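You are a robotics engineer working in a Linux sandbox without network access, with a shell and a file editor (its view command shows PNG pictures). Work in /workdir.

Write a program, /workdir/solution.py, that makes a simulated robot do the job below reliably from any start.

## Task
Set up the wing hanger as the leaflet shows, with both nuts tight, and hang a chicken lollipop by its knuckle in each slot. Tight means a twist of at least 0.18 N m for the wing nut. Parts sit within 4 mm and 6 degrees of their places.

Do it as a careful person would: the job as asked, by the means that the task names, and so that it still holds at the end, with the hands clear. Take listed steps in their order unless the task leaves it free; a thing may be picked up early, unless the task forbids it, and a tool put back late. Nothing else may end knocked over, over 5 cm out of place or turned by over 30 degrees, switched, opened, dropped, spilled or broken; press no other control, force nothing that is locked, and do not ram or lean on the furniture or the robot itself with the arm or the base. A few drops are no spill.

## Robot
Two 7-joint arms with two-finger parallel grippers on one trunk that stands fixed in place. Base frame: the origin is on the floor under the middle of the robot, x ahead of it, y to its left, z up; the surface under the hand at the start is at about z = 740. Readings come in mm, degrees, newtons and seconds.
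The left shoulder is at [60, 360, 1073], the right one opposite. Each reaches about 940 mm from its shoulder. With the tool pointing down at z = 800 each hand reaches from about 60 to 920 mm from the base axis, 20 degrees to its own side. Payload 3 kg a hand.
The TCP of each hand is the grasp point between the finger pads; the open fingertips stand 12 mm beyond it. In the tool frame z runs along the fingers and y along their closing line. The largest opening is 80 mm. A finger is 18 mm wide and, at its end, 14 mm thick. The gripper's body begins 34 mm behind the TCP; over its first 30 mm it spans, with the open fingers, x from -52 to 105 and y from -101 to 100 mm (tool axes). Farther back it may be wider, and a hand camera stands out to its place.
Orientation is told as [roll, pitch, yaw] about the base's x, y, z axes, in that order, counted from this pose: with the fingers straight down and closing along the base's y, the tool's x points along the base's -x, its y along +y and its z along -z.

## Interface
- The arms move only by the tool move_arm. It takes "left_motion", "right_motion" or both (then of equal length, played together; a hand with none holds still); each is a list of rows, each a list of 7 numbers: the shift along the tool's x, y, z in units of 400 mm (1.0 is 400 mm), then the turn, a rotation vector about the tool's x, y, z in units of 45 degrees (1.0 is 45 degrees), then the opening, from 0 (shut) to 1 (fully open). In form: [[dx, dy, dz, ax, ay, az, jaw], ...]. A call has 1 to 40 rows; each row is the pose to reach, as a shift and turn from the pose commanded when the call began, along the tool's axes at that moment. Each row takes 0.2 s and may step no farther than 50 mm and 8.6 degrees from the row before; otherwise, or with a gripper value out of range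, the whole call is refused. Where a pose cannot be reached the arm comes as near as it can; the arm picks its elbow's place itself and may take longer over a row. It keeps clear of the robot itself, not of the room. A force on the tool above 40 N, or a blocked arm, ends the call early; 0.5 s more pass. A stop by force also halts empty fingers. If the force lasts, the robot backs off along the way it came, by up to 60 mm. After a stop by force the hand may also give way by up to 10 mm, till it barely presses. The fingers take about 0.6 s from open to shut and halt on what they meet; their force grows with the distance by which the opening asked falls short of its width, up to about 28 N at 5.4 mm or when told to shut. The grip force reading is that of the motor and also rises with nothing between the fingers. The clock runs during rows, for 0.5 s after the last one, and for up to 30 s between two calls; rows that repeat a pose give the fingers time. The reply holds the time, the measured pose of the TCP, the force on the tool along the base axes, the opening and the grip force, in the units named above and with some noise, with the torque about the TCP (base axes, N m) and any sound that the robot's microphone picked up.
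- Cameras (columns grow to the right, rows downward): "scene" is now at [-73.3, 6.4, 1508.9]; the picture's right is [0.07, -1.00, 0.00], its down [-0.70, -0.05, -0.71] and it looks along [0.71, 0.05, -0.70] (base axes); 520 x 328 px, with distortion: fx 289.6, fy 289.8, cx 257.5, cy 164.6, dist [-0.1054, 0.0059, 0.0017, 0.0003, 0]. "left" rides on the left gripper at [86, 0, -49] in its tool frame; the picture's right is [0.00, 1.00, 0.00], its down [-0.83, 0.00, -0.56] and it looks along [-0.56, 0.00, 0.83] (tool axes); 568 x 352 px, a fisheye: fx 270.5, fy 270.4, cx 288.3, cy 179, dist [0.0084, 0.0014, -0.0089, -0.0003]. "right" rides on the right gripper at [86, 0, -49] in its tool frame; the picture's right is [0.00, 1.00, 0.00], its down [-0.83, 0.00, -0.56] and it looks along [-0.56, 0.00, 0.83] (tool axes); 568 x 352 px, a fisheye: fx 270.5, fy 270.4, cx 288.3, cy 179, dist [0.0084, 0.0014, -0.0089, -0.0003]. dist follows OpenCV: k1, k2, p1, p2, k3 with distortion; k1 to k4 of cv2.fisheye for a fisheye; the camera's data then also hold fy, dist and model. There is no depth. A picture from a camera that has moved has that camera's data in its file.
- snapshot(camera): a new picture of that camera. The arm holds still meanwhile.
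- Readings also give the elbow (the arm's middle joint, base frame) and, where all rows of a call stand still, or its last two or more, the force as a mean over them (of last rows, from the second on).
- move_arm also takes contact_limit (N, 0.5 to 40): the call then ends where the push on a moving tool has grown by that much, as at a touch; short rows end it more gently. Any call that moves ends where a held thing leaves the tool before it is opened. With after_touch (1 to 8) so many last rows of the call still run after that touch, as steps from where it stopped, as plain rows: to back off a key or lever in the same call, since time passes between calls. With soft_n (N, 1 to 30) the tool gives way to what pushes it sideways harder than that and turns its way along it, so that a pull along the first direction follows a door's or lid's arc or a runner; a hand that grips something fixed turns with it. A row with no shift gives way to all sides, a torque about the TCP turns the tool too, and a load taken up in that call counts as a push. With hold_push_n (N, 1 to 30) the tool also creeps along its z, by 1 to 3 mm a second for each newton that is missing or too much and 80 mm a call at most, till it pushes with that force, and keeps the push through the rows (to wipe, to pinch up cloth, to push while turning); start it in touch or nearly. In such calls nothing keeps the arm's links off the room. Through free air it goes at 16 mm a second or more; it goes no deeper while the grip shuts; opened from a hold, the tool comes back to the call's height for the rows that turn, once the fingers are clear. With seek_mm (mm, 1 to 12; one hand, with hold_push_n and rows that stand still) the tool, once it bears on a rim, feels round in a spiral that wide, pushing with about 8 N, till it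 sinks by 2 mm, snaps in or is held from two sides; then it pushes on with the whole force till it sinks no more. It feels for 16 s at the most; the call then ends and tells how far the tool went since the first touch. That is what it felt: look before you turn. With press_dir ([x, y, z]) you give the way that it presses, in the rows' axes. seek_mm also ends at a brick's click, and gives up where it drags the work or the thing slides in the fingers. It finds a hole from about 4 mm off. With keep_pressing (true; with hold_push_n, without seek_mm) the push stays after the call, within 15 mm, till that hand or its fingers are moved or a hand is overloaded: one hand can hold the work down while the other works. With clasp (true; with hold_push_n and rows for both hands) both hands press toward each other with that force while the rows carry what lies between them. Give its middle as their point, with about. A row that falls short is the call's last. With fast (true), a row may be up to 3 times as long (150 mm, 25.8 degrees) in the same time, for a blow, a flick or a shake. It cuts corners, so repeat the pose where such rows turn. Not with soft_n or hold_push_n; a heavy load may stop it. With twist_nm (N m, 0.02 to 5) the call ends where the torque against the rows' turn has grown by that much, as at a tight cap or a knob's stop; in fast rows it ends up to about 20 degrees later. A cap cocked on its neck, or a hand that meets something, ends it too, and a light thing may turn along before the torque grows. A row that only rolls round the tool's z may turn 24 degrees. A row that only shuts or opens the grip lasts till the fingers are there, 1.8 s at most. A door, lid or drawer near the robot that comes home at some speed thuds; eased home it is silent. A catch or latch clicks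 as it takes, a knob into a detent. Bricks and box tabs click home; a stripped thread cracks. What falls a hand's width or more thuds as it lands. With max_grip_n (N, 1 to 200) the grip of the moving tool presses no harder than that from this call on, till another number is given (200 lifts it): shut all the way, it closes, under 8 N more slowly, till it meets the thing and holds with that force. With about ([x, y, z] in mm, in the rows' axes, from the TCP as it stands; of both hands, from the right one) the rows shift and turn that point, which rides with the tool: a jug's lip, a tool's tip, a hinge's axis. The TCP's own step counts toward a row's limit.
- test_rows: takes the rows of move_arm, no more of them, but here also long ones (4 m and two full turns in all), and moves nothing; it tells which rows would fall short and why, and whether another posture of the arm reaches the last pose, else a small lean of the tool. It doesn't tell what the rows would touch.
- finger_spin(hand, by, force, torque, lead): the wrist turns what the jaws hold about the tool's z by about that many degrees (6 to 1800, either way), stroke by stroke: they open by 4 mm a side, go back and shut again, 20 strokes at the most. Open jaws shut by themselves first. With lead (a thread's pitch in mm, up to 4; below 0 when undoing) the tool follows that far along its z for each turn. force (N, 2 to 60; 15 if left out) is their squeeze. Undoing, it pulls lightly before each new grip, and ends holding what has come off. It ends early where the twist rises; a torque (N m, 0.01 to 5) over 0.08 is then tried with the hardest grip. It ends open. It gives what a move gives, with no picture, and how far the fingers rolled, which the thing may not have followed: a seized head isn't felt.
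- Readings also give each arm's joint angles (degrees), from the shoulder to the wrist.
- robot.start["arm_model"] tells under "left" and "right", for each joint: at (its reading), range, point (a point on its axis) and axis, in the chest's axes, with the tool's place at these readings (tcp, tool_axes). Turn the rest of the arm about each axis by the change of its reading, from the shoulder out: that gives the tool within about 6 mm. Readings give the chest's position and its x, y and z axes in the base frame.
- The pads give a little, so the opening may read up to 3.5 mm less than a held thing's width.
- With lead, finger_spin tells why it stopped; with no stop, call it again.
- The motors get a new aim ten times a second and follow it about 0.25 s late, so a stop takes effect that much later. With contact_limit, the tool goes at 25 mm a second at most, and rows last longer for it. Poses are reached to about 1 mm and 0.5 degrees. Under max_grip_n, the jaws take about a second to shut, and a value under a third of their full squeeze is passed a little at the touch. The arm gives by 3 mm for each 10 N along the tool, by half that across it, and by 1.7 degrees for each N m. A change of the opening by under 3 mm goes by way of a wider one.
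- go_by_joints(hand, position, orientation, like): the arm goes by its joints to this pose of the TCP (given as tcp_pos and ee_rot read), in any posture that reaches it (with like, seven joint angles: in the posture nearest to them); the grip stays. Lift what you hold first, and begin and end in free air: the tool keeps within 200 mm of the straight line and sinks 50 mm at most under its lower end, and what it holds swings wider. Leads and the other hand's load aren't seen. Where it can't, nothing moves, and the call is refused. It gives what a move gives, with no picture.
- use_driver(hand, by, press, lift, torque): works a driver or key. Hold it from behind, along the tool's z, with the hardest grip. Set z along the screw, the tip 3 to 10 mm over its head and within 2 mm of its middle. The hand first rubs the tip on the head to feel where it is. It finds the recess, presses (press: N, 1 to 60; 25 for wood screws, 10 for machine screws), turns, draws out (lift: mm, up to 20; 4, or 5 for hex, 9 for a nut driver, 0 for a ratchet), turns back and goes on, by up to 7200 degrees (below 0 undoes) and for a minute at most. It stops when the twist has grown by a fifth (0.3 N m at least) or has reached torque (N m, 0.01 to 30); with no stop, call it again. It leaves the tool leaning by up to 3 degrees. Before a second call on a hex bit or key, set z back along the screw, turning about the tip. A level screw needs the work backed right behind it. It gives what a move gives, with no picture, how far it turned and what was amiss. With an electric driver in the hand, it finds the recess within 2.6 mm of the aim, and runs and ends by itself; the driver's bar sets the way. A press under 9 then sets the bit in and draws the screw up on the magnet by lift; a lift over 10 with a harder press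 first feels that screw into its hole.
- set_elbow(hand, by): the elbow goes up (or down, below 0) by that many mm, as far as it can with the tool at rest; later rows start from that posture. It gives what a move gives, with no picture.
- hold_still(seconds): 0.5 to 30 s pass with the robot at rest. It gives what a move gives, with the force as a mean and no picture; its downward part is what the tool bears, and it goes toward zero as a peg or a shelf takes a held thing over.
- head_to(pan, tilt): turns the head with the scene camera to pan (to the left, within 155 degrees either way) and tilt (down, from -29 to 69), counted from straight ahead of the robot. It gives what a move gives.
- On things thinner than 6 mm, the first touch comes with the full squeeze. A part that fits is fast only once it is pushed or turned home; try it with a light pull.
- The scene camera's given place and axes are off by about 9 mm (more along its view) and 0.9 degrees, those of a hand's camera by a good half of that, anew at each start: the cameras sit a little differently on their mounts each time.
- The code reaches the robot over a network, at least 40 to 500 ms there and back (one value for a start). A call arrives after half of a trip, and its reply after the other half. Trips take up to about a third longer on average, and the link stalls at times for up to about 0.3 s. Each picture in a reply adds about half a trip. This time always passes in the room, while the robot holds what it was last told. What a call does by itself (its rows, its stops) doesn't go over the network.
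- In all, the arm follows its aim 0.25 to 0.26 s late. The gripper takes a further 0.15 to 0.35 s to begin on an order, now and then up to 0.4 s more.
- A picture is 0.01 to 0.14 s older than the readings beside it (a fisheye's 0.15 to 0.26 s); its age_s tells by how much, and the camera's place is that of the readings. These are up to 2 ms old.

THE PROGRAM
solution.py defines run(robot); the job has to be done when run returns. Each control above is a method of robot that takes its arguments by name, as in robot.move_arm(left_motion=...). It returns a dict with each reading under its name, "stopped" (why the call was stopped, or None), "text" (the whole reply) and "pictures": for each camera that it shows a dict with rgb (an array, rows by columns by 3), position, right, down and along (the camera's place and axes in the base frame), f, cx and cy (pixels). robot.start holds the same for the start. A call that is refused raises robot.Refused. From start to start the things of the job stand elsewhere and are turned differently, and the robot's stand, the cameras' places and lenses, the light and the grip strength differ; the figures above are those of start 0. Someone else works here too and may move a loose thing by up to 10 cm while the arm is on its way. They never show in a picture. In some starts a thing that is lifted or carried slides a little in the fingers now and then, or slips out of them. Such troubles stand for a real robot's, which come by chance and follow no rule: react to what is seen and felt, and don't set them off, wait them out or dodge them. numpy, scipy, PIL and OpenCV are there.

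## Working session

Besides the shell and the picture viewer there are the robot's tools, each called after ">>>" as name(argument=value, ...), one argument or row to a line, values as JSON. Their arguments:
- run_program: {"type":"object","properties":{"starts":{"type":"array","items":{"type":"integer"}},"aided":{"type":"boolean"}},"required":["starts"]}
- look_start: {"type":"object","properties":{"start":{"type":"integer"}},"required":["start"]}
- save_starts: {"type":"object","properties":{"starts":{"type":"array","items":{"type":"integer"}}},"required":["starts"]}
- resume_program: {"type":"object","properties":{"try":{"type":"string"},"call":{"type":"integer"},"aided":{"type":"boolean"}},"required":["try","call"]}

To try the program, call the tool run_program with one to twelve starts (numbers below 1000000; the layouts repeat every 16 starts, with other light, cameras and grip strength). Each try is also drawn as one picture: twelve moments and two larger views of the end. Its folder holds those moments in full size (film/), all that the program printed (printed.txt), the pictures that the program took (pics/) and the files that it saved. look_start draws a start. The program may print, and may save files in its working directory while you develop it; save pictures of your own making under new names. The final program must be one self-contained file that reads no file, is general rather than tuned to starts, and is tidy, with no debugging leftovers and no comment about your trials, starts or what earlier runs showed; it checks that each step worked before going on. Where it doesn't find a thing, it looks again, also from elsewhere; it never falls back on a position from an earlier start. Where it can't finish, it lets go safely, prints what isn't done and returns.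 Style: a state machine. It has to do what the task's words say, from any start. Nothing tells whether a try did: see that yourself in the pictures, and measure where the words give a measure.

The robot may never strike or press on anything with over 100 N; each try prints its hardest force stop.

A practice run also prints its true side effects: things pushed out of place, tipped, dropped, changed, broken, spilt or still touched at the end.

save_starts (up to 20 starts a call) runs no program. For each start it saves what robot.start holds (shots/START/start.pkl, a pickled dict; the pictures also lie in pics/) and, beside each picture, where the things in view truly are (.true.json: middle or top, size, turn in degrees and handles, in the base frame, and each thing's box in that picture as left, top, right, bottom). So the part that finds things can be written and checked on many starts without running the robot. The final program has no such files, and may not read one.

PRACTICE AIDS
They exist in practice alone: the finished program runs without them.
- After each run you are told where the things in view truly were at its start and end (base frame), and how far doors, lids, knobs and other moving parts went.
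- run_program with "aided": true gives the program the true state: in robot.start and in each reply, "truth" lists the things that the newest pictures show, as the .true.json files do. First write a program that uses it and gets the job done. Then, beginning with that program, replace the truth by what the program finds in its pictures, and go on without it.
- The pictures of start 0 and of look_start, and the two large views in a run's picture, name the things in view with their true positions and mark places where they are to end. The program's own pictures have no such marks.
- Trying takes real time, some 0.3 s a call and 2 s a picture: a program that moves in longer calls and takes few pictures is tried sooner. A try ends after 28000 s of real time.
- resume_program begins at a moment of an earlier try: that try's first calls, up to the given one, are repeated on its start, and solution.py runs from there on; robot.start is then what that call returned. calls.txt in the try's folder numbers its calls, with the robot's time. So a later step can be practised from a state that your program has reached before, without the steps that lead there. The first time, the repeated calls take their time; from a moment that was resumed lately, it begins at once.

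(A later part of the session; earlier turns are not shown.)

```bash
cd /workdir; cat src/p4.py src/p5.py
```

```text
from p3 import *


# ---------------------------------------------------------------------------------------------------- the arms

OPEN = 80.0
WRIST_BACK, WRIST_ASIDE, ARM_LENGTH = 207.0, 88.0, 715.0
HANDS_APART = 205.0
HALF_TURN = 179.0
GIVE_PER_NEWTON = np.array([0.15, 0.15, 0.3])


class Setback(Exception):
    """A step did not go as planned."""


def wrist_of(pose):
    return mapped(tool_frame(pose), -WRIST_BACK * Z)


class Hand:
    """One arm with its gripper and camera. aim is the commanded pose, load the thing that it holds."""

    def __init__(self, robot, side):
        self.robot, self.side, self.reply = robot, side, robot.start
        self.sign = 1 if side == "left" else -1
        first_joint = np.array(robot.start["arm_model"][side]["point"][0])
        self.shoulder = robot.start["chest position"] + first_joint @ np.array(robot.start["chest axes"])
        self.rest_pose = at(self.shoulder + [285, 15 * self.sign, -33])
        self.aim = self.rest_pose
        self.aim, self.jaw = self.pose, OPEN
        self.mount = np.zeros(6)
        self.load = None

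    def reading(self, name):
        return np.array(self.reply[f"{self.side}_{name}"])

    @property
    def pose(self):
        turn = rigid(self.reading("tcp_pos"), *self.reading("ee_rot")[::-1])
        return tool_pose(turn @ DOWN, self.aim[3])

    @property
    def gap(self):
        return float(self.reading("finger_gap"))

    def slack(self, pose):
        """By how much the arm could stretch beyond the pose, or come nearer to where the other hand rests."""
        along, wrist = tool_frame(pose)[:3, 2], wrist_of(pose)
        arm = wrist - self.shoulder
        return min(ARM_LENGTH - np.hypot(arm @ along, norm(np.cross(arm, along)) - WRIST_ASIDE),
                   apart(wrist, self.rest_pose[:3] * [1, -1, 1]) - HANDS_APART)

    def easy_yaw(self, point):
        """The yaw at which the wrist is in the middle of its range."""
        return bearing(point[:3] - self.shoulder) - 45 * self.sign

    def winding(self, pose):
        """About how far the wrist is from the middle of its range."""
        return pose[3] - self.easy_yaw(pose) - self.sign * max(0, pose[4])

    def reaches(self, pose):
        return self.slack(pose) > 6 and abs(self.winding(pose)) < 145

    def drawn_in(self, pose, slack=20):
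        """The pose, moved toward the shoulder till it is within reach."""
        while self.slack(pose) < slack and apart(pose, self.shoulder) > 100:
            pose = moved(pose, 5 * heading(bearing(self.shoulder - pose[:3])))
        return pose

    def rows(self, poses, jaw):
        base = inverse(tool_frame(self.aim))
        steps = [base @ tool_frame(pose) for pose in poses]
        return [[*step[:3, 3] / 400, *Rotation.from_matrix(step[:3, :3]).as_rotvec(degrees=True) / 45, jaw / OPEN]
                for step in steps]

    def send(self, poses, jaw, **options):
        """Plays the poses; False if the hand stopped on the way or fell short."""
        while poses:
            within = np.abs(np.array(poses[:40])[:, 3] - self.aim[3]) < HALF_TURN + 0.5
            count = len(within) if within.all() else within.argmin()
            self.reply = self.robot.move_arm(**{f"{self.side}_motion": self.rows(poses[:count], jaw)}, **options)
            self.aim, self.jaw, poses = poses[count - 1], jaw, poses[count:]
            short = "out of reach" in self.reply["text"] and norm((self.pose - self.aim)[:3]) > 5
            if self.reply["stopped"] or short:
                self.aim = self.pose
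                return False
        return True

    def path(self, stops, pace=40.0, turn=8.0):
        poses, last = [], self.aim
        for stop in stops:
            count = int(np.ceil(max(1, norm((stop - last)[:3]) / pace, norm((stop - last)[3:]) / turn)))
            poses += list(np.linspace(last, stop, count + 1)[1:])
            last = stop
        return poses

    def try_move(self, *stops, jaw=None, pace=40.0, turn=8.0, rest=0, **options):
        poses = self.path(stops, pace, turn)
        poses += [poses[-1] if poses else self.aim] * rest
        return self.send(poses, self.jaw if jaw is None else jaw, **options)

    def move(self, *stops, **options):
        if not self.try_move(*stops, **options):
            raise Setback(f"the {self.side} arm stopped: {self.reply['stopped'] or 'out of reach'}")
        self.check_load()

    def glide(self, *stops, jaw=None, rest=0):
        """Moves through free air in legs, and keeps the elbow in between them."""
        poses = [self.drawn_in(pose, 3) for pose in self.path(stops, 30 if self.load else 42)]
        legs = np.array_split(poses, int(np.ceil(len(poses) / 6)))
        for leg in legs:
            self.straighten()
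            self.move(*leg, jaw=jaw, pace=45, turn=8.3, rest=rest if leg is legs[-1] else 0)

    def park(self):
        """Goes to the pose of rest. It is reached from the front, which does not swing the elbow out."""
        risen = level(self.aim, max(self.aim[2], self.rest_pose[2] - 70))
        self.glide(risen, risen, moved(self.rest_pose, (140, 0, 0)), jaw=OPEN)
        self.glide(self.rest_pose)

    def check_load(self):
        if self.load and self.gap < 1.5:
            raise Setback(f"the {self.load.kind.name} slipped out")

    def straighten(self):
        """Brings the elbow back over the line from shoulder to wrist; left alone it drifts out toward the walls."""
        for _ in range(4):
            joints = self.reading("joint angles")
            if abs(joints[2]) < 10:
                break
            step = np.clip(joints[2], -20, 20)
            joints[[0, 2]] += step * np.cos(np.radians(joints[1])), -step
            try:
                self.reply = self.robot.go_by_joints(hand=self.side, position=list(self.aim[:3]), like=list(joints),
                                                     orientation=list(wrap(self.aim[:2:-1])))
            except self.robot.Refused:
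                break

    def touch(self, shift, force, pace):
        """Shifts the hand till it meets something; True if it did."""
        met = not self.try_move(moved(self.aim, shift), pace=pace, contact_limit=force)
        self.check_load()
        return met

    def seek(self, force):
        """Feels round for the hole that the load bears on the rim of, pushes it in, and eases off."""
        self.send([self.aim] * 2, self.jaw, hold_push_n=force, seek_mm=4, press_dir=list(-tool_frame(self.aim)[2, :3]))
        self.aim = moved(self.pose, -GIVE_PER_NEWTON * self.reading("ft_force"))
        self.move(self.pose)

    def roll(self, angle, sink=0.0, rest=0, **options):
        """Turns the hand about its own axis, clockwise as seen from above."""
        parts = np.linspace(0, 1, 1 + int(np.ceil(abs(angle) / 23)))[1:]
        poses = [tool_pose(tool_frame(self.aim) @ rigid(part * sink * Z, part * angle), self.aim[3] - part * angle)
                 for part in parts]
        return self.send(poses + poses[-1:] * rest, self.jaw, **options)

    def grip(self, jaw):
        self.send([self.aim] * 2, jaw)

    def holds(self, grip):
        return abs(self.gap - grip.width) < max(2.0, 0.25 * grip.width)

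    def settle(self, pose, load):
        """Goes to the pose and takes out the error with which the arm brings the load there."""
        for _ in range(3):
            self.move(self.aim + pose - self.pose, pace=15, rest=1)
            miss = (load.carried_by(tool_frame(pose)).balls - load.carried_by(tool_frame(self.pose)).balls)[:, :3]
            if (np.abs(miss) < [0.45, 0.45, 1.2]).all():
                break

    def look(self):
        picture = self.robot.snapshot(camera=self.side)["pictures"][self.side]
        return View(picture, self.mount, self.pose, self.gap)
from p4 import *


# ---------------------------------------------------------------------------------------------------- the table

HIGHEST_CARRY = 245.0
LEFT_END = 480.0             # how far to the left of the pan a hand may go; a wall stands beyond the table
DISHES_BEGIN = -250.0        # to the right of this there is only food, in dishes that low hands have to avoid
SPOTS = [(x, y) for x in (-170, -135) for y in range(-60, 341, 40)]


@dataclass
class Fit:
    """How a part goes down into its place."""
    depth: float             # of the place under where the part first meets its mate
    left: float              # of that depth once the part is pushed home
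    slack: float             # by how much the hand may stay higher than that
    force: float


FITS = {POST: Fit(28, 0, 12, 6), RAIL: Fit(17, 0, 6, 7), NUT: Fit(13, 6, 3, 3)}


@dataclass(eq=False)
class Place:
    """Where a thing is to end, in the pan's frame."""
    name: str
    kind: Kind
    pose: np.ndarray
    filled: bool = False
    setbacks: int = 0
    plan: object = None      # by which it was filled
    twist: float = 0.0       # that a nut has been given, in N m
    inspected: bool = False


def places_in_order():
    sides = (("right", -POST_Y), ("left", POST_Y))
    return ([Place(f"the {side} post", POST, rigid((0, y, 4))) for side, y in sides]
            + [Place("the rail", RAIL, rigid((0, 0, 104), 90))]
            + [Place(f"the {side} wing nut", NUT, rigid((0, y, 108))) for side, y in sides]
            + [Place(f"the lollipop in {row} slot {number}", LOLLIPOP, rigid((x, y, 40)))
               for row, x in (("far", 27), ("near", -27)) for number, y in enumerate(SLOT_YS, 1)])


class Room:
    """What is known of the table top. origin is where the pan first stood, on the board."""

    def __init__(self):
        self.origin = self.pan = None
        self.places = places_in_order()
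        self.leaflet = self.holder = np.zeros((0, 4))
        self.loose = []
        self.decoys = []

    @property
    def board(self):
        return self.origin[2, 3]

    def point(self, x, y):
        return mapped(self.origin, (x, y, 0))

    def seat(self, place):
        return self.pan @ place.pose

    def things(self, kind):
        return [thing for thing in self.loose if thing.kind is kind]

    def balls(self, but=()):
        """The room that is taken, without that of the given loose things."""
        mounted = [Thing(place.kind, self.seat(place)) for place in self.places if place.filled]
        return np.vstack([balls_at(self.pan, PAN_BALLS), self.leaflet, self.holder]
                         + [thing.balls for thing in mounted + self.loose if thing not in but])

    def tidy(self):
        """Forgets the false sightings: the decoys, and things of a kind of which all are in their places."""
        wanted = {place.kind for place in self.places if not place.filled}
        self.loose, self.decoys = [thing for thing in self.loose if thing.kind in wanted], []

    def floors(self, kind, point):
        """The heights at which a thing may rest at a point: in or on the posts' holder, in the pan, or elsewhere."""
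        if kind is not LOLLIPOP and mapped(inverse(self.origin), point)[1] < DISHES_BEGIN:
            return []
        if kind is POST and any(apart(ball, point) < 25 for ball in self.holder):
            return [self.board, self.board + HOLDER_HEIGHT]
        in_pan = (np.abs(mapped(inverse(self.pan), point)[:2]) < (60, 145)).all()
        return [self.board + 4] if in_pan else [self.board, self.board - BOARD_THICKNESS]

    def find(self, kind, views, centre, span, close):
        """Notes the things that the views show; unless they are from close by, a better earlier sighting stays.

        Lying posts are sought only where no new one stands.
        """
        found, known, on_board = [], self.things(kind), level(at(centre), self.board)[:3]
        for groups in ([kind.rests], [kind.odd_rests]) if kind is POST else [[kind.rests, kind.odd_rests]]:
            taken = np.vstack([self.balls(but=known), *self.decoys])
            found += detect(kind, groups, views, on_board, span, taken, self.floors, close)
            new = [thing for thing in found if not any(overlap(thing, other) for other in known)]
            if any(thing.score > kind.least_scores[1] for thing in new):
                break
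        for thing in found:
            same = [other for other in self.things(kind) if overlap(thing, other)]
            if close or all(thing.score > other.score for other in same):
                self.loose = [other for other in self.loose if other not in same] + [thing]
        return found

    def hanger_in(self, views, kind):
        """The pan's pose by those parts of the hanger that a thing of this kind has to line up with."""
        mates = {POST: POST, RAIL: POST, NUT: RAIL, LOLLIPOP: RAIL}[kind]
        shape = [Placed(mates.shape, place.pose) for place in self.places if place.filled and place.kind is mates]
        shape += [] if kind is LOLLIPOP else PAN_SHAPE

        def fitted(guess):
            pose, _ = fit(shape, views, guess, [4, 4, 0, 0, 0, 2])
            return likeness(shape, views, pose)[0], pose

        score, pan = fitted(self.pan)
        if score < 0.28:
            turned = [self.pan @ rigid(yaw=yaw) for yaw in range(-32, 33, 4)]
            far_score, far_pan = fitted(sweep([shape], views, turned, grid(120, 4), 3)[0][1])
            return far_pan if far_score > max(0.33, 1.4 * score) else self.pan
        return pan

    def way_out(self, place):
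        """The direction in which a thing leaves its place."""
        return np.sign(place.pose[0, 3]) * self.pan[:3, 0] if place.kind is LOLLIPOP else Z

    def staging(self, place):
        """The shift from a place to where a thing is held for a last look before it goes in."""
        return 47 * self.way_out(place) + 14 * Z if place.kind is LOLLIPOP else (FITS[place.kind].depth + 20) * Z

    def at_place(self, place, views):
        """The thing that the views show in the place or a little way out of it, or None."""
        kind, shape = place.kind, [KNUCKLE] if place.kind is LOLLIPOP else place.kind.shape
        poses = [self.seat(place) @ rigid(yaw=yaw) for yaw in (range(0, 180, 12) if kind is NUT else [0])]
        ways = np.outer(range(0, 16 if kind is LOLLIPOP else 7, 3), self.way_out(place))
        _, pose = sweep([shape], views, poses, (grid(2, 1)[:, None] + ways).reshape(-1, 3), 1)[0]
        pose, _ = fit(shape, views, pose, [2, 2, 2, 0, 0, 0 if kind is LOLLIPOP else 5])
        return Thing(kind, pose) if likeness(shape, views, pose)[0] > 0.15 else None

    def sits(self, thing, place):
        return thing is not None and norm(thing.pose[:3, 3] - self.seat(place)[:3, 3]) < 3.2


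def clearance(balls, pose, jaw, load=None, tips=True):
    """The least distance between the balls and the hand at a pose with its load."""
    half = jaw / 2
    boxes = np.array([(-9, 9, half + 14, 0, 12), (-9, 9, half + 23, -8, 0), (-9, 9, half + 33, -17, -8),
                      (-12, 12, half + 52, -34, -17), (-45, 45, 101, -48, -34), (-52, 88, 101, -60, -48),
                      (-52, 105, 101, -250, -60)][0 if tips else 2:])
    low, high = boxes[:, [0, 2, 3]] * [1, -1, 1], boxes[:, [1, 2, 4]]
    local = mapped(inverse(tool_frame(pose)), balls[:, :3])
    gaps = norm(local[:, None] - np.clip(local[:, None], low, high), axis=2) - balls[:, 3:]
    return min(gaps.min(), spacing(np.c_[local, balls[:, 3]], load.balls)) if load else gaps.min()


def spacing(one, other):
    """The least distance between two sets of balls."""
    return (cdist(one[:, :3], other[:, :3]) - one[:, 3:] - other[:, 3]).min()


# ---------------------------------------------------------------------------------------------------- planning

PITCHES = (0, -12, -24)
LEANS = (77, 60, 40)         # of the fingers against the axis of a thing that they set upright
BODY_CORNERS = [(x, y, z) for x, z in ((-45, -34), (-52, -48), (88, -48), (105, -60)) for y in (-101, 101)]


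@dataclass(eq=False)
class Plan:
    """How a hand takes a thing and where it puts it: into its place or, as the given result, on a free spot."""
    cost: float
    hand: Hand
    thing: Thing
    grip: Grip
    pick: np.ndarray
    put: np.ndarray
    result: Thing = None
    hold: np.ndarray = None  # the hand's frame in that of the place

    @property
    def load(self):
        return self.thing.seen_from(tool_frame(self.pick))


def holds(hand, kind, pose, pitch, turns=None):
    """The poses in which the hand holds a standing thing with its fingers leaning by the pitch."""
    return [tool_pose(pose @ rigid(kind.grip.height * Z, turn, pitch) @ DOWN, hand.easy_yaw(pose[:3, 3]))
            for turn in (range(0, 360, kind.period or 15) if turns is None else turns)]


def centred(thing):
    """The pose of the thing, shifted to rest on the origin."""
    return rigid(-np.r_[thing.balls[:, :2].mean(0), thing.bottom]) @ thing.pose


class Planner:
    """Chooses the thing, the hand and the grasp for a place."""

    def __init__(self, room, hands):
        self.room, self.hands = room, hands
        self.failed_poses = []

    def plan(self, place, favourite, busy_hand):
        """The easiest way to fill the place, else the easiest move that makes that possible, else None."""
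        things = self.room.things(place.kind)
        steep = [thing for thing in things if tilt_of(thing.pose) < 50]
        plans = [plan for thing in steep for plan in self.installs(thing, place)]
        if not plans:
            plans = [plan for thing in steep for plan in self.relays(thing, place)]
            plans += [plan for thing in things if not thing.upright for plan in self.rightings(thing)]
        return min(plans, default=None, key=lambda plan: plan.cost - 10 * plan.thing.score
                   - 30 * (plan.thing is favourite) - 2 * (plan.hand is busy_hand))

    def unloading(self, plan):
        """A plan for putting the load of a plan that has failed on a free spot, or None."""
        thing = plan.thing
        if plan.result is None:
            plans = self.set_downs(0, plan.hand, thing, plan.grip, plan.pick, self.standing(thing))
        else:
            plans = self.stand_ups(thing) if plan.result.upright and not thing.upright else self.set_downs(
                0, plan.hand, thing, plan.grip, plan.pick, self.on_spots(thing, centred(plan.result)))
        return min((other for other in plans if other.hand is plan.hand), default=None, key=lambda other: other.cost)

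    def effort(self, hand, pose, grip, balls, tips=True):
        """How awkward a pose is; infinite if it is out of reach or too tight."""
        wrist, top = wrist_of(pose), level(pose, self.room.board + HIGHEST_CARRY - 15)
        left, folded = wrist[1] - self.room.origin[1, 3], max(0, 520 - apart(wrist, hand.shoulder))
        lowest = mapped(tool_frame(pose), BODY_CORNERS)[:, 2].min() - self.room.board
        if left > LEFT_END or lowest < -6 or pose[4] < -37 or abs(pose[5]) > 22:
            return np.inf
        if not (hand.reaches(pose) and hand.reaches(top)):
            return np.inf
        free = clearance(balls, pose, grip.opening, tips=tips)
        failed = sum(norm((pose - other) * [1, 1, 1, 1.5, 2, 2]) < 20 for other in self.failed_poses)
        return (np.inf if free < 1 else 0.5 * max(0, 18 - free) + 0.04 * max(0, 50 - hand.slack(pose))
                + 0.02 * abs(pose[3]) + (0.1 + 0.0015 * folded) * max(0, -pose[4]) + 0.04 * max(0, left - 150)
                + 0.5 * abs(pose[5]) + 15 * failed)

    def easiest(self, hand, poses, grip, balls, tips=True):
        return min(((self.effort(hand, pose, grip, balls, tips), pose) for pose in poses), key=lambda pair: pair[0])

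    def picks(self, thing, pitches, balls):
        for hand, pitch in product(self.hands, pitches):
            cost, pick = self.easiest(hand, holds(hand, thing.kind, thing.pose, pitch), thing.kind.grip, balls)
            if cost < np.inf:
                yield cost, hand, pitch, pick

    def installs(self, thing, place, but=()):
        kind, seat, balls = thing.kind, self.room.seat(place), self.room.balls(but=(thing, *but))
        for cost, hand, pitch, pick in self.picks(thing, PITCHES if kind in (POST, LOLLIPOP) else [0], balls):
            easy = hand.easy_yaw(seat[:3, 3])
            turns = {LOLLIPOP: (0, -15, 15), NUT: [np.clip(0, easy - 25, easy + 55) - yaw_of(seat)]}.get(kind)
            puts = [put for put in holds(hand, kind, seat, pitch, turns)
                    if self.effort(hand, moved(put, self.room.staging(place)), kind.grip, balls, False) < np.inf]
            if puts:
                extra, put = self.easiest(hand, puts, kind.grip, balls, False)
                if extra < np.inf:
                    yield Plan(cost + extra + 0.01 * apart(pick, put), hand, thing, kind.grip, pick, put,
                               hold=inverse(seat) @ tool_frame(put))

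    def on_spots(self, thing, pose):
        """The thing in the given pose about each spot where it has room."""
        balls = self.room.balls(but=[thing])
        results = [Thing(thing.kind, self.room.origin @ rigid((x, y, 0)) @ pose, thing.score) for x, y in SPOTS]
        return [result for result in results if spacing(balls, result.balls) > 22]

    def set_downs(self, cost, hand, thing, grip, pick, results):
        balls = self.room.balls(but=[thing])
        for result in results:
            put = tool_pose(result.pose @ inverse(thing.pose) @ tool_frame(pick), hand.easy_yaw(result.middle))
            extra = self.effort(hand, put, grip, balls)
            if extra < np.inf:
                yield Plan(cost + extra + 0.01 * apart(pick, put), hand, thing, grip, pick, put, result)

    def standing(self, thing):
        """The thing standing on each spot where it has room, turned in several ways."""
        turns = (90, 270) if thing.kind is RAIL else range(0, 360, 90)
        return [result for turn in turns for result in self.on_spots(thing, rigid(yaw=turn))]

    def relays(self, thing, place):
        """Moves of a standing thing to a spot from where it can be put into its place."""
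        picks = list(self.picks(thing, [0] if thing.kind is RAIL else PITCHES, self.room.balls(but=[thing])))
        for result in self.standing(thing) if picks else []:
            onward = next(self.installs(result, place, but=[thing]), None)
            for cost, hand, _, pick in picks if onward else []:
                yield from self.set_downs(cost + onward.cost, hand, thing, thing.kind.grip, pick, [result])

    def rightings(self, thing):
        if thing.kind.side_grip:
            yield from self.stand_ups(thing)
            yield from self.lays(thing)

    def stand_ups(self, thing):
        """The hand takes a lying thing by its top end and turns sideways, which sets the thing upright.

        Its camera then comes near the table, so this is not done among the dishes.
        A nut is too low for the whole turn; it is let go leaning, and tips onto its foot.
        """
        grip, balls = thing.kind.side_grip, self.room.balls(but=[thing])
        point, tilt = mapped(thing.pose, grip.height * Z), tilt_of(thing.pose)
        ways = [(lean - tilt, lean, grip.height) for lean in LEANS if -28 < lean - tilt < 20]
        if thing.kind is NUT:
            ways = [(max(82 - tilt, -24), 58, 20)]
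        hands = self.hands if mapped(inverse(self.room.origin), point)[1] > DISHES_BEGIN else []
        for hand, (pitch, release, height) in product(hands, ways):
            pick = at(point, hand.easy_yaw(point) + wrap(bearing(-thing.pose[:3, 2]) - hand.easy_yaw(point)), pitch)
            cost = self.effort(hand, pick, grip, balls)
            for result in self.on_spots(thing, rigid()) if cost < np.inf else []:
                put = at(result.pose[:3, 3] + height * Z, 90 * hand.sign, release)
                extra = self.effort(hand, put, grip, balls)
                if extra < np.inf:
                    yield Plan(cost + extra + 0.01 * apart(pick, put), hand, thing, grip, pick, put, result)

    def lays(self, thing):
        """The hand takes a lying thing from above and lays it on a spot from where it can be stood up."""
        kind, direction, balls = thing.kind, bearing(thing.pose[:3, 2]), self.room.balls(but=[thing])
        grip, offsets, rolls = kind.side_grip, [0], [0]
        if kind is LOLLIPOP:
            grip, offsets, rolls = MEAT_GRIP, range(-45, 46, 15), (0, -20, 20)
            balls = np.vstack([balls, thing.balls[-1]])
        point, picks = mapped(thing.pose, grip.height * Z) + (4 * Z if kind is LOLLIPOP else 0), []
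        for hand, pitch, turn, offset, roll in product(self.hands, (*PITCHES, -36), (0, 180), offsets, rolls):
            easy = hand.easy_yaw(point)
            pick = at(point, easy + wrap(direction + turn + offset - easy), pitch, roll)
            picks.append((self.effort(hand, pick, grip, balls) + 0.2 * abs(offset), hand, pick))
        picks = [choice for choice in sorted(picks, key=lambda choice: choice[0])[:8] if choice[0] < np.inf]
        flat = rigid(pitch=kind.lying_tilt - tilt_of(thing.pose)) @ rigid(yaw=-direction)
        for aim in range(0, 360, 90) if picks else []:
            for result in self.on_spots(thing, centred(thing.carried_by(rigid(yaw=aim) @ flat))):
                onward = next(self.stand_ups(result), None)
                for cost, hand, pick in picks if onward else []:
                    yield from self.set_downs(cost + onward.cost + 10, hand, thing, grip, pick, [result])
```

```bash
cd /workdir; cat src/p6.py; cat build.py; cat dev/drop.py dev/stub_drop.py dev/stub_full.py dev/mockall.sh
```

```text
from p5 import *


# ---------------------------------------------------------------------------------------------------- the job

TABLE_MIDDLE = np.array([650.0, 0.0, 740 + BOARD_THICKNESS])
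CALIBRATION_POSES = np.array([(-40, 30, 240, 0, 0, 0), (-40, -20, 165, 20, 0, 22), (-10, 80, 160, 75, 10, 0),
                              (-20, 60, 150, 0, 20, 0), (-100, 40, 150, 0, -22, 0), (-40, 120, 165, -20, 0, -22),
                              (0, 120, 165, -85, -5, 0)], float)
FIRST_LOOKS = {POST: [(-40, 215)], NUT: [(-170, 310)], RAIL: [(-170, 60)],
               LOLLIPOP: [(-150, -230), (-150, -440), (70, -440), (70, -230)]}
ZONES = list(product((-170, 50), range(-440, 441, 220)))
HOVER = 58.0
TIGHT_ENOUGH, TIGHTEN_TO = 0.22, 0.30
SETBACKS_PER_PLACE, SETBACKS_IN_ALL = 9, 40


class State(Enum):
    CALIBRATE = auto()
    SURVEY = auto()
    CHOOSE = auto()
    SEARCH = auto()
    EXAMINE = auto()
    PICK = auto()
    SET_DOWN = auto()
    INSTALL = auto()
    TIGHTEN = auto()
    CHECK = auto()
    ADJUST = auto()
    RECOVER = auto()
    INSPECT = auto()
    FINISH = auto()
    DONE = auto()


class Job:
    """The state machine. Each state is the method of its name, which gives the next state or raises a Setback."""

    def __init__(self, robot):
        self.robot = robot
        self.hands = [Hand(robot, "right"), Hand(robot, "left")]
        self.hand = self.hands[0]
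        self.room = Room()
        self.planner = Planner(self.room, self.hands)
        self.place = self.room.places[0]
        self.plan = None
        self.examined = None        # the thing that has just been measured from close by
        self.lost_at = None         # where a thing has just gone missing
        self.failed_in = None
        self.setbacks = 0

    def run(self):
        state = State.CALIBRATE
        while state is not State.DONE:
            try:
                state = getattr(self, state.name.lower())()
            except (Setback, self.robot.Refused, np.linalg.LinAlgError) as trouble:
                print(f"{self.place.name}: {trouble}")
                self.failed_in = state
                self.setbacks += 1
                self.place.setbacks += 1
                state = State.RECOVER if self.setbacks < SETBACKS_IN_ALL else State.FINISH

    # ------------------------------------------------------------------------------------------------ states

    def calibrate(self):
        """Finds the pan and the leaflet, and how each hand's camera sits on its mount."""
        for hand in self.hands:
            hand.park()
        self.robot.head_to(pan=(0, 20, -20)[self.setbacks % 3], tilt=48)
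        self.hand.move(rest=2)
        scene = View(self.robot.snapshot(camera="scene")["pictures"]["scene"])
        pan = seen_pan = find_pan(scene, TABLE_MIDDLE, 330)
        for hand in self.hands:
            self.hand = hand
            pan = self.calibrate_camera(hand, pan)
            hand.park()
        leaflet = find_leaflet(scene, seen_pan, pan)
        self.room.origin = self.room.pan = pan
        if leaflet is not None:
            self.room.leaflet = balls_at(leaflet, LEAFLET_BALLS)
        return State.SURVEY

    def survey(self):
        """Looks beside and before the pan for the parts and the lollipops."""
        for kind, zones in FIRST_LOOKS.items():
            for zone in zones:
                self.scan(kind, self.room.point(*zone))
            if kind is POST:
                feet = [post.pose[:3, 3] for post in self.room.things(POST) if post.upright]
                self.room.holder = np.vstack([self.room.holder] + [balls_along(a, b, 24) for a, b in product(feet, feet)
                                                                   if apart(a, b) < 100])
        return State.CHOOSE

    def choose(self):
        """Takes the next place in the leaflet's order and plans how to fill it."""
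        empty = [place for place in self.room.places if not place.filled]
        if not empty:
            return State.INSPECT
        hopeful = [place for place in empty if place.kind is empty[0].kind and place.setbacks < SETBACKS_PER_PLACE]
        if not hopeful:
            return State.FINISH
        self.place = hopeful[0]
        self.plan = self.planner.plan(self.place, self.examined, self.hand)
        if self.plan is None:
            return State.SEARCH
        return State.PICK if self.plan.thing is self.examined else State.EXAMINE

    def search(self):
        """Looks over the whole table for a thing that can be reached, each time from a little elsewhere."""
        kind, offset = self.place.kind, 45 * heading(130 * self.place.setbacks)
        zones = [zone for zone in ZONES if self.room.floors(kind, self.room.point(*zone))]
        for zone in sorted(zones, key=lambda zone: cdist([zone], FIRST_LOOKS[kind]).min()):
            if self.scan(kind, self.room.point(*zone) + offset) and self.planner.plan(self.place, None, None):
                return State.CHOOSE
        self.room.decoys = []
        self.place.setbacks += 3
        raise Setback(f"no {kind.name} is to be found within reach")

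    def examine(self):
        """Measures the chosen thing and its neighbours from close by; for the rail, which hides it, the hanger too."""
        thing, room, hand = self.plan.thing, self.room, self.use(self.plan.hand)
        if thing.kind is RAIL:
            room.pan = room.hanger_in(self.look_twice(hand, room.pan[:3, 3], room.board + 190), RAIL)
        middle = thing.balls[:, :3].mean(0)
        top = (thing.balls[:, 2] + thing.balls[:, 3]).max()
        views = self.look_twice(hand, middle, max(top + 65, room.board + 112))
        room.loose.remove(thing)
        found = room.find(thing.kind, views, thing.middle, 95 if thing.kind is LOLLIPOP else 40, close=True)
        self.examined = min(found, default=None, key=lambda other: apart(other.middle, thing.middle))
        if self.examined is None or apart(self.examined.middle, thing.middle) > 30:
            room.decoys.append([*thing.middle, 12])
            self.lost_at = thing.middle
            raise Setback(f"the {thing.kind.name} is not where it was seen")
        return State.CHOOSE

    def pick(self):
        plan, hand, thing = self.plan, self.use(self.plan.hand), self.plan.thing
        self.examined, self.lost_at = None, thing.middle
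        self.travel(hand, up(plan.pick, HOVER), plan.grip.opening)
        self.room.loose.remove(thing)
        if likeness(thing.shape, [hand.look()], thing.pose, grid(2, 1), 1).max() < 0.12:
            raise Setback(f"the {thing.kind.name} has been moved")

        hand.settle(up(plan.pick, HOVER), plan.load)
        if hand.touch((9 - HOVER) * Z, 4, pace=5) and hand.pose[2] > max(plan.pick[2] + 9, thing.bottom + 16):
            raise Setback(f"something is in the way of the fingers at the {thing.kind.name}")
        if thing.upright:
            hand.settle(plan.pick, plan.load)
        elif hand.touch((plan.pick[2] - 1 - hand.pose[2]) * Z, 2.5, pace=2):
            hand.move(up(hand.aim, 0.7))
        hand.grip(0)
        if not hand.holds(plan.grip):
            raise Setback(f"the fingers missed the {thing.kind.name}")

        hand.load, self.lost_at = plan.load, None
        hand.move(up(hand.aim, 25), up(hand.aim, HOVER), pace=15)
        return State.SET_DOWN if plan.result else State.INSTALL

    def set_down(self):
        """Puts the load on its spot, to be taken from there in another way."""
        plan, hand = self.plan, self.hand
        self.travel(hand, up(plan.put, 22))
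        hand.touch(-34 * Z, 2.5, pace=2.5)
        hand.move(up(hand.aim, 0.6))
        self.let_go(hand, plan.grip.opening)
        self.room.loose.append(plan.result)
        return State.CHOOSE

    def install(self):
        """Takes a last look at the hanger and at the load, and puts the load into its place."""
        hand, place, room, plan = self.hand, self.place, self.room, self.plan
        seat = room.seat(place)
        self.travel(hand, moved(tool_pose(seat @ plan.hold, plan.put[3]), room.staging(place)))
        if not hand.holds(plan.grip):
            raise Setback(f"the {place.kind.name} slipped out")
        view = hand.look()
        pan = room.pan if place.kind is RAIL else room.hanger_in([view], place.kind)
        if apart((pan @ place.pose)[:3, 3], seat[:3, 3]) > 4:
            room.pan = pan
            raise Setback("the hanger has been moved")
        place.plan, place.twist = plan, 0.0
        return self.put_in(tool_pose(seat @ plan.hold @ inverse(slide_in_hand(hand.load, view)), plan.put[3]))

    def tighten(self):
        """Runs the nut in the hand down its thread by half turns, then tightens it to a measured twist."""
        hand, place, last_yaw = self.hand, self.place, self.plan.put[3] - HALF_TURN / 2
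        lowest = self.room.seat(place)[2, 3] + NUT.grip.height + 2.5
        unloaded = 0.0
        for _ in range(22):
            if not hand.holds(NUT.grip):
                raise Setback("the fingers missed the nut's wings")
            sink = np.clip(hand.aim[2] - lowest, 0, 0.5)
            if not hand.roll(min(HALF_TURN, hand.aim[3] - last_yaw), sink, twist_nm=0.1):
                break
            hand.grip(44)
            if not hand.roll(-HALF_TURN, rest=2):
                raise Setback("the hand could not turn back")
            unloaded = hand.reading("ft_torque")[2]
            hand.grip(0)
        else:
            raise Setback("the nut does not get tight")
        twists = [0.0]
        while place.twist < TIGHTEN_TO and len(twists) < 26 and hand.gap < 7:
            hand.roll(2, rest=2)
            twists.append(hand.reading("ft_torque")[2] - unloaded)
            place.twist = max(place.twist, np.mean(twists[-2:]))
        self.let_go(hand, 44)
        return State.CHECK

    def check(self):
        """Looks whether the thing sits in its place, and where the hanger stands now."""
        hand, place, room = self.use(self.plan.hand), self.place, self.room
        views = self.look_twice(hand, room.seat(place)[:3, 3], room.board + 190)
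        room.pan = room.hanger_in(views, place.kind)
        self.examined = room.at_place(place, views)
        place.filled = room.sits(self.examined, place) and (place.kind is not NUT or place.twist > TIGHT_ENOUGH)
        if self.examined is None:
            self.lost_at = room.seat(place)[:3, 3]
            raise Setback("it is not in its place")
        if place.filled:
            room.tidy()
            return State.CHOOSE
        place.setbacks += 2
        return State.ADJUST if place.setbacks < SETBACKS_PER_PLACE else State.CHOOSE

    def adjust(self):
        """Takes hold again of a thing that is nearly in its place, or not yet tight, and repeats the last step."""
        hand, plan, thing = self.hand, self.plan, self.examined
        grasp = tool_pose(thing.pose @ plan.hold, plan.put[3])
        if thing.kind is NUT:
            grasp = at(grasp[:3] + Z, plan.put[3] + wrap(yaw_of(thing.pose) - plan.put[3] - 10, 180) + 10)
        self.travel(hand, up(grasp, 30), 44 if thing.kind is NUT else plan.grip.opening)
        hand.touch(-26 * Z, 4, pace=5)
        hand.settle(grasp, plan.load)
        hand.grip(0)
        if not hand.holds(plan.grip):
            raise Setback(f"the fingers missed the {thing.kind.name}")
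        if thing.kind is NUT:
            self.place.twist = 0.0
            return State.TIGHTEN
        hand.load = plan.load
        hand.move(up(hand.aim, 6), pace=5)
        return self.put_in(tool_pose(self.room.seat(self.place) @ plan.hold, plan.put[3]))

    def recover(self):
        """Gets the hand clear after a setback, and finds out how things stand."""
        hand, room, self.examined = self.hand, self.room, None
        if room.origin is None:
            return State.CALIBRATE if self.setbacks < 4 else State.FINISH
        if self.failed_in in (State.PICK, State.SET_DOWN):
            self.planner.failed_poses.append(self.plan.pick if self.failed_in is State.PICK else self.plan.put)
        hand.try_move(rest=2)
        if hand.load and hand.holds(self.plan.grip):
            hand.move(level(hand.aim, max(hand.aim[2], room.board + 170)), pace=20)
            if self.failed_in is State.INSTALL and self.place.setbacks % 3:
                return State.INSTALL
            self.plan = self.planner.unloading(self.plan)
            return State.SET_DOWN if self.plan else State.FINISH
        if hand.load or self.failed_in is State.TIGHTEN:
            self.lost_at = hand.pose[:3]
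        at_place = (self.failed_in in (State.INSTALL, State.TIGHTEN, State.ADJUST)
                    and apart(hand.pose, room.seat(self.place)[:3, 3]) < 20)
        self.let_go(hand, max(hand.jaw, self.plan.grip.opening if self.plan else 0))
        if at_place:
            self.lost_at = None
            return State.CHECK
        if self.failed_in is State.SURVEY:
            return State.SURVEY if self.setbacks < 4 else State.CHOOSE
        lost_at, self.lost_at = self.lost_at, None
        if lost_at is not None:
            self.scan(self.place.kind, lost_at)
        return State.CHOOSE

    def inspect(self):
        """Looks the finished hanger over; whatever seems to have left its place is checked again."""
        room = self.room
        for side in (1, -1):
            places = [place for place in room.places
                      if place.kind in (NUT, LOLLIPOP) and place.pose[1, 3] * side > 0 and not place.inspected]
            if places:
                centre = mapped(room.pan, (0, 70 * side, 0))
                views = self.look_twice(self.use(self.nearest_hand(centre)), centre, room.board + 200)
                room.pan = room.hanger_in(views, LOLLIPOP)
            for place in places:
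                place.inspected = True
                if not room.sits(room.at_place(place, views), place):
                    self.place, self.plan = place, place.plan
                    return State.CHECK
        return State.FINISH

    def finish(self):
        """Lets go, takes the hands away and tells what is not done."""
        hand = self.hand
        try:
            if hand.load:
                hand.try_move(level(hand.aim, self.room.board), pace=4, contact_limit=3)
            if hand.jaw < OPEN:
                self.let_go(hand, max(hand.jaw, hand.gap + 14))
            hand.park()
        except (Setback, self.robot.Refused) as trouble:
            print(f"could not take the hand away: {trouble}")
        undone = [place.name for place in self.room.places if not place.filled]
        print("Not done: " + ", ".join(undone) if undone else "The hanger is set up and every slot holds a lollipop.")
        return State.DONE

    # ------------------------------------------------------------------------------------------------ moving

    def use(self, hand):
        """Makes this the working hand, with the other one out of the way."""
        if hand is not self.hand:
            self.hand.park()
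            self.hand = hand
        return hand

    def nearest_hand(self, point):
        return min(self.hands, key=lambda hand: apart(hand.shoulder, point) - 20 * (hand is self.hand))

    def travel(self, hand, goal, jaw=None):
        """Takes the hand up, across and down to the goal, no higher than it takes to clear everything."""
        board, balls = self.room.board, self.room.balls()
        below = (hand.load.balls[:, 2] + hand.load.balls[:, 3]).max() if hand.load else 0
        least = 60 if hand.load and apart(hand.aim, goal) < 120 else 100 + max(12, below)
        for height in board + np.r_[least:HIGHEST_CARRY:8, HIGHEST_CARRY]:
            start, end = (level(pose, max(pose[2], height)) for pose in (hand.aim, goal))
            way = (hand.drawn_in(pose, 3) for pose in np.linspace(start, end, 25))
            if all(clearance(balls, pose, OPEN, hand.load) > 14 for pose in way):
                break
        if start[2] > hand.aim[2] + 1:
            hand.move(start, jaw=jaw, pace=30)
        hand.glide(*[end] * 2 * bool(end[2] > goal[2] + 1), goal, jaw=jaw, rest=2)

    def let_go(self, hand, opening):
        hand.load = None
        hand.grip(opening)
        rise = np.clip(self.room.board + 190 - hand.aim[2], 0, HOVER)
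        hand.move(hand.aim, up(hand.aim, rise / 3), up(hand.aim, rise), pace=20)

    def put_in(self, put):
        """Brings the load the last bit of the way into its place; gives the next state."""
        hand, kind = self.hand, self.place.kind
        if kind is LOLLIPOP:
            self.hang(hand, put)
        else:
            self.push_home(hand, put, FITS[kind])
        if kind is NUT:
            hand.load = None
            return State.TIGHTEN
        self.let_go(hand, 27 if kind is LOLLIPOP else kind.grip.opening)
        return State.CHECK

    def push_home(self, hand, put, how):
        """Lowers the load into its place; if it bears on the rim, the hand pushes harder, then feels for the hole."""
        def home():
            return hand.pose[2] < put[2] + how.left + how.slack

        above = up(put, how.depth + 5)
        hand.settle(above, hand.load)
        for force, pace in ((how.force, 4), (9, 3)):
            hand.touch((put[2] + how.left - 7 - hand.aim[2]) * Z, force, pace)
            if home():
                return
        hand.seek(how.force + 4)
        if not home():
            hand.try_move(level(hand.aim, above[2]), pace=10)
            raise Setback("it does not go into its place")

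    def hang(self, hand, put):
        """Slides the lollipop's bone into the slot and lowers the knuckle onto the rail."""
        outward, along = self.room.way_out(self.place), self.room.pan[:3, 1]
        for aside in (0.0, 1.8, -1.8):
            entry = moved(put, 29 * outward + aside * along + 8 * Z)
            hand.settle(entry, hand.load)
            hand.touch(-29.4 * outward, 3, pace=5)
            if (hand.pose - put)[:3] @ outward < 4:
                hand.touch(-14 * Z, 2.5, pace=3)
                return
            hand.move(entry, pace=10)
        hand.move(moved(entry, 20 * outward), pace=10)
        raise Setback("the bone does not go into the slot")

    # ------------------------------------------------------------------------------------------------ looking

    def calibrate_camera(self, hand, pan):
        """Fits the pan and the camera's mount to pictures from several sides; gives the pan's pose."""
        views = []
        for pose in CALIBRATION_POSES * [1, hand.sign, 1, hand.sign, 1, hand.sign]:
            if pan is None:
                raise Setback("the drip pan is not to be found")
            hand.glide(hand.drawn_in(moved(pose, pan[:3, 3])), rest=2)
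            views.append(hand.look())
            if len(views) == 1:
                pan = find_pan(views[0], pan[:3, 3], 110)
        pan, change = fit(PAN_SHAPE, views, pan, [20, 20, 10, 0, 0, 5, 10, 10, 10, 1, 1, 1], (16, 12, 8, 5, 3, 2, 2, 1.5))
        if min(likeness(PAN_SHAPE, [view], pan)[0] for view in views) < 0.45:
            raise Setback("the pictures of the drip pan do not agree")
        hand.mount = change[6:]
        return pan

    def look_twice(self, hand, point, height, pitch=0.0):
        """Two pictures of a point, from its left and its right."""
        middle = min(point[1], self.room.origin[1, 3] + LEFT_END - 62)
        poses = [at((point[0] - 18, middle + y, height), 0, pitch) for y in (42, -42)]
        shift = max((hand.drawn_in(pose) - pose for pose in poses), key=norm)
        views, balls = [], self.room.balls()
        for pose in sorted(poses + shift, key=lambda pose: apart(pose, hand.aim)):
            while clearance(balls, pose, OPEN) < 15:
                pose = moved(pose, (-4, 0, 6))
            self.travel(hand, pose, OPEN)
            views.append(hand.look())
        return views

    def scan(self, kind, centre):
        """Notes the things of a kind that are around a point."""
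        room = self.room
        near_edge = mapped(inverse(room.origin), centre)[0] < -100
        views = self.look_twice(self.use(self.nearest_hand(centre)), centre, room.board + 190, 10 * near_edge)
        return room.find(kind, views, centre, 170, close=False)


def slide_in_hand(load, view):
    """How the view shows the load to have slid in the fingers, in the tool's frame; a small slide is left to touch."""
    _, change = fit(load.kind.shape, [view], view.tool @ load.pose, [1, 0, 4, 0, 4, 0], (12, 9, 7, 5, 3, 2, 2), view.tool)
    slide = nudge(change)
    return slide if np.abs(load.carried_by(slide).balls - load.balls).max() > 4 else np.eye(4)


def run(robot):
    Job(robot).run()
"""Joins src/p1..p6 into one file."""
import re,sys
parts=[re.sub(r'^from p\d import \*\n+','',open(f'/workdir/src/p{k}.py').read(),flags=re.M).strip('\n') for k in range(1,7)]
open(sys.argv[1] if len(sys.argv)>1 else '/workdir/dev/sol.py','w').write('\n\n\n'.join(parts)+'\n')
"""Dev-only: drops things on purpose to exercise the recovery."""
import main,json; from main import *
class Drop(Logged):
    def __init__(s,robot):
        super().__init__(robot); s.cfg=json.load(open('/workdir/dev/drop.json')); s.rng=np.random.default_rng(int(abs(np.sum(robot.start['left_tcp_pos'])*10))); s.done={}; s.count=0
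    def survey(s):
        keep=dict(FIRST_LOOKS)
        if s.cfg['until']<=5: FIRST_LOOKS.pop(LOLLIPOP)
        try: return super().survey()
        finally: FIRST_LOOKS.update(keep)
    def choose(s):
        P=s.room.places
        if s.cfg.get('skip_nuts') and P[2].filled and not P[3].filled:
            s.room.leaflet=np.vstack([s.room.leaflet]+[t.balls for t in s.room.things(NUT)]); P[3].filled=P[4].filled=True
        if all(p.filled for p in P[:s.cfg['until']]) or s.setbacks>s.cfg.get('most',14): return State.FINISH
        return super().choose()
    def pick(s):
        st=super().pick(); k=s.plan.thing.kind.name; h=s.hand; i=s.room.places.index(s.place)
        if i in s.cfg['drop'] and s.done.get(i,0)<1:
            s.done[i]=1
            if s.rng.random()<s.cfg.get('mid',0.25):
                z=s.room.board+112+s.plan.grip.height; h.move(level(h.aim,z)); f=s.rng.uniform(.2,.7); h.glide(level(h.aim*(1-f)+f*s.plan.put,z))
            else: h.move(up(s.plan.pick,s.rng.uniform(35,110)))
            print('FORCED DROP',k,f1(h.pose),'lift %.0f'%(h.pose[2]-s.plan.pick[2])); h.grip(h.gap+10); h.grip(0); s.show=k; raise Setback('dropped')
        return st
    def after(s,n):
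        super().after(n)
        if n=='recover' and s.room.origin is not None:
            k=s.place.kind; o=s.room.origin[:3,3]
            print('   true',[(f1(np.array(t['centre'])-o),t['yaw'],t['tilt']) for t in s.robot.truth if t['name']==NM[k.name][0] and (t['tilt']>4 or k is not LOLLIPOP)])
            print('   seen',[(f1(mapped(t.pose,NM[k.name][1]*Z)-o),int(tilt_of(t.pose)),round(float(t.score),2)) for t in s.room.things(k) if not t.upright or k is not LOLLIPOP])
import sys, traceback; sys.path.insert(0,'/workdir/dev')
import main as m, drop
def run(robot):
    out=sys.stdout; sys.stdout=open('log.txt','w',buffering=1)
    try: j=m.run(robot,drop.Drop); print('undone',[p.name for p in j.room.places if not p.filled][:2],'setbacks',j.setbacks,file=out)
    except Exception: traceback.print_exc(file=sys.stdout); print('CRASH',file=out)
    sys.stdout=out
import sys, traceback; sys.path.insert(0,'/workdir/dev')
import main as m
def run(robot):
    out=sys.stdout; sys.stdout=open('log.txt','w',buffering=1)
    try: j=m.run(robot); print('undone',[p.name for p in j.room.places if not p.filled][:2],'setbacks',j.setbacks,file=out)
    except Exception: traceback.print_exc(file=sys.stdout); print('CRASH',file=out)
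    sys.stdout=out
cd /workdir; python3 dev/mock1.py "list(range(0,16,2))" > /tmp/a.txt & python3 dev/mock1.py "list(range(1,16,2))" > /tmp/b.txt; wait; cat /tmp/a.txt /tmp/b.txt
```

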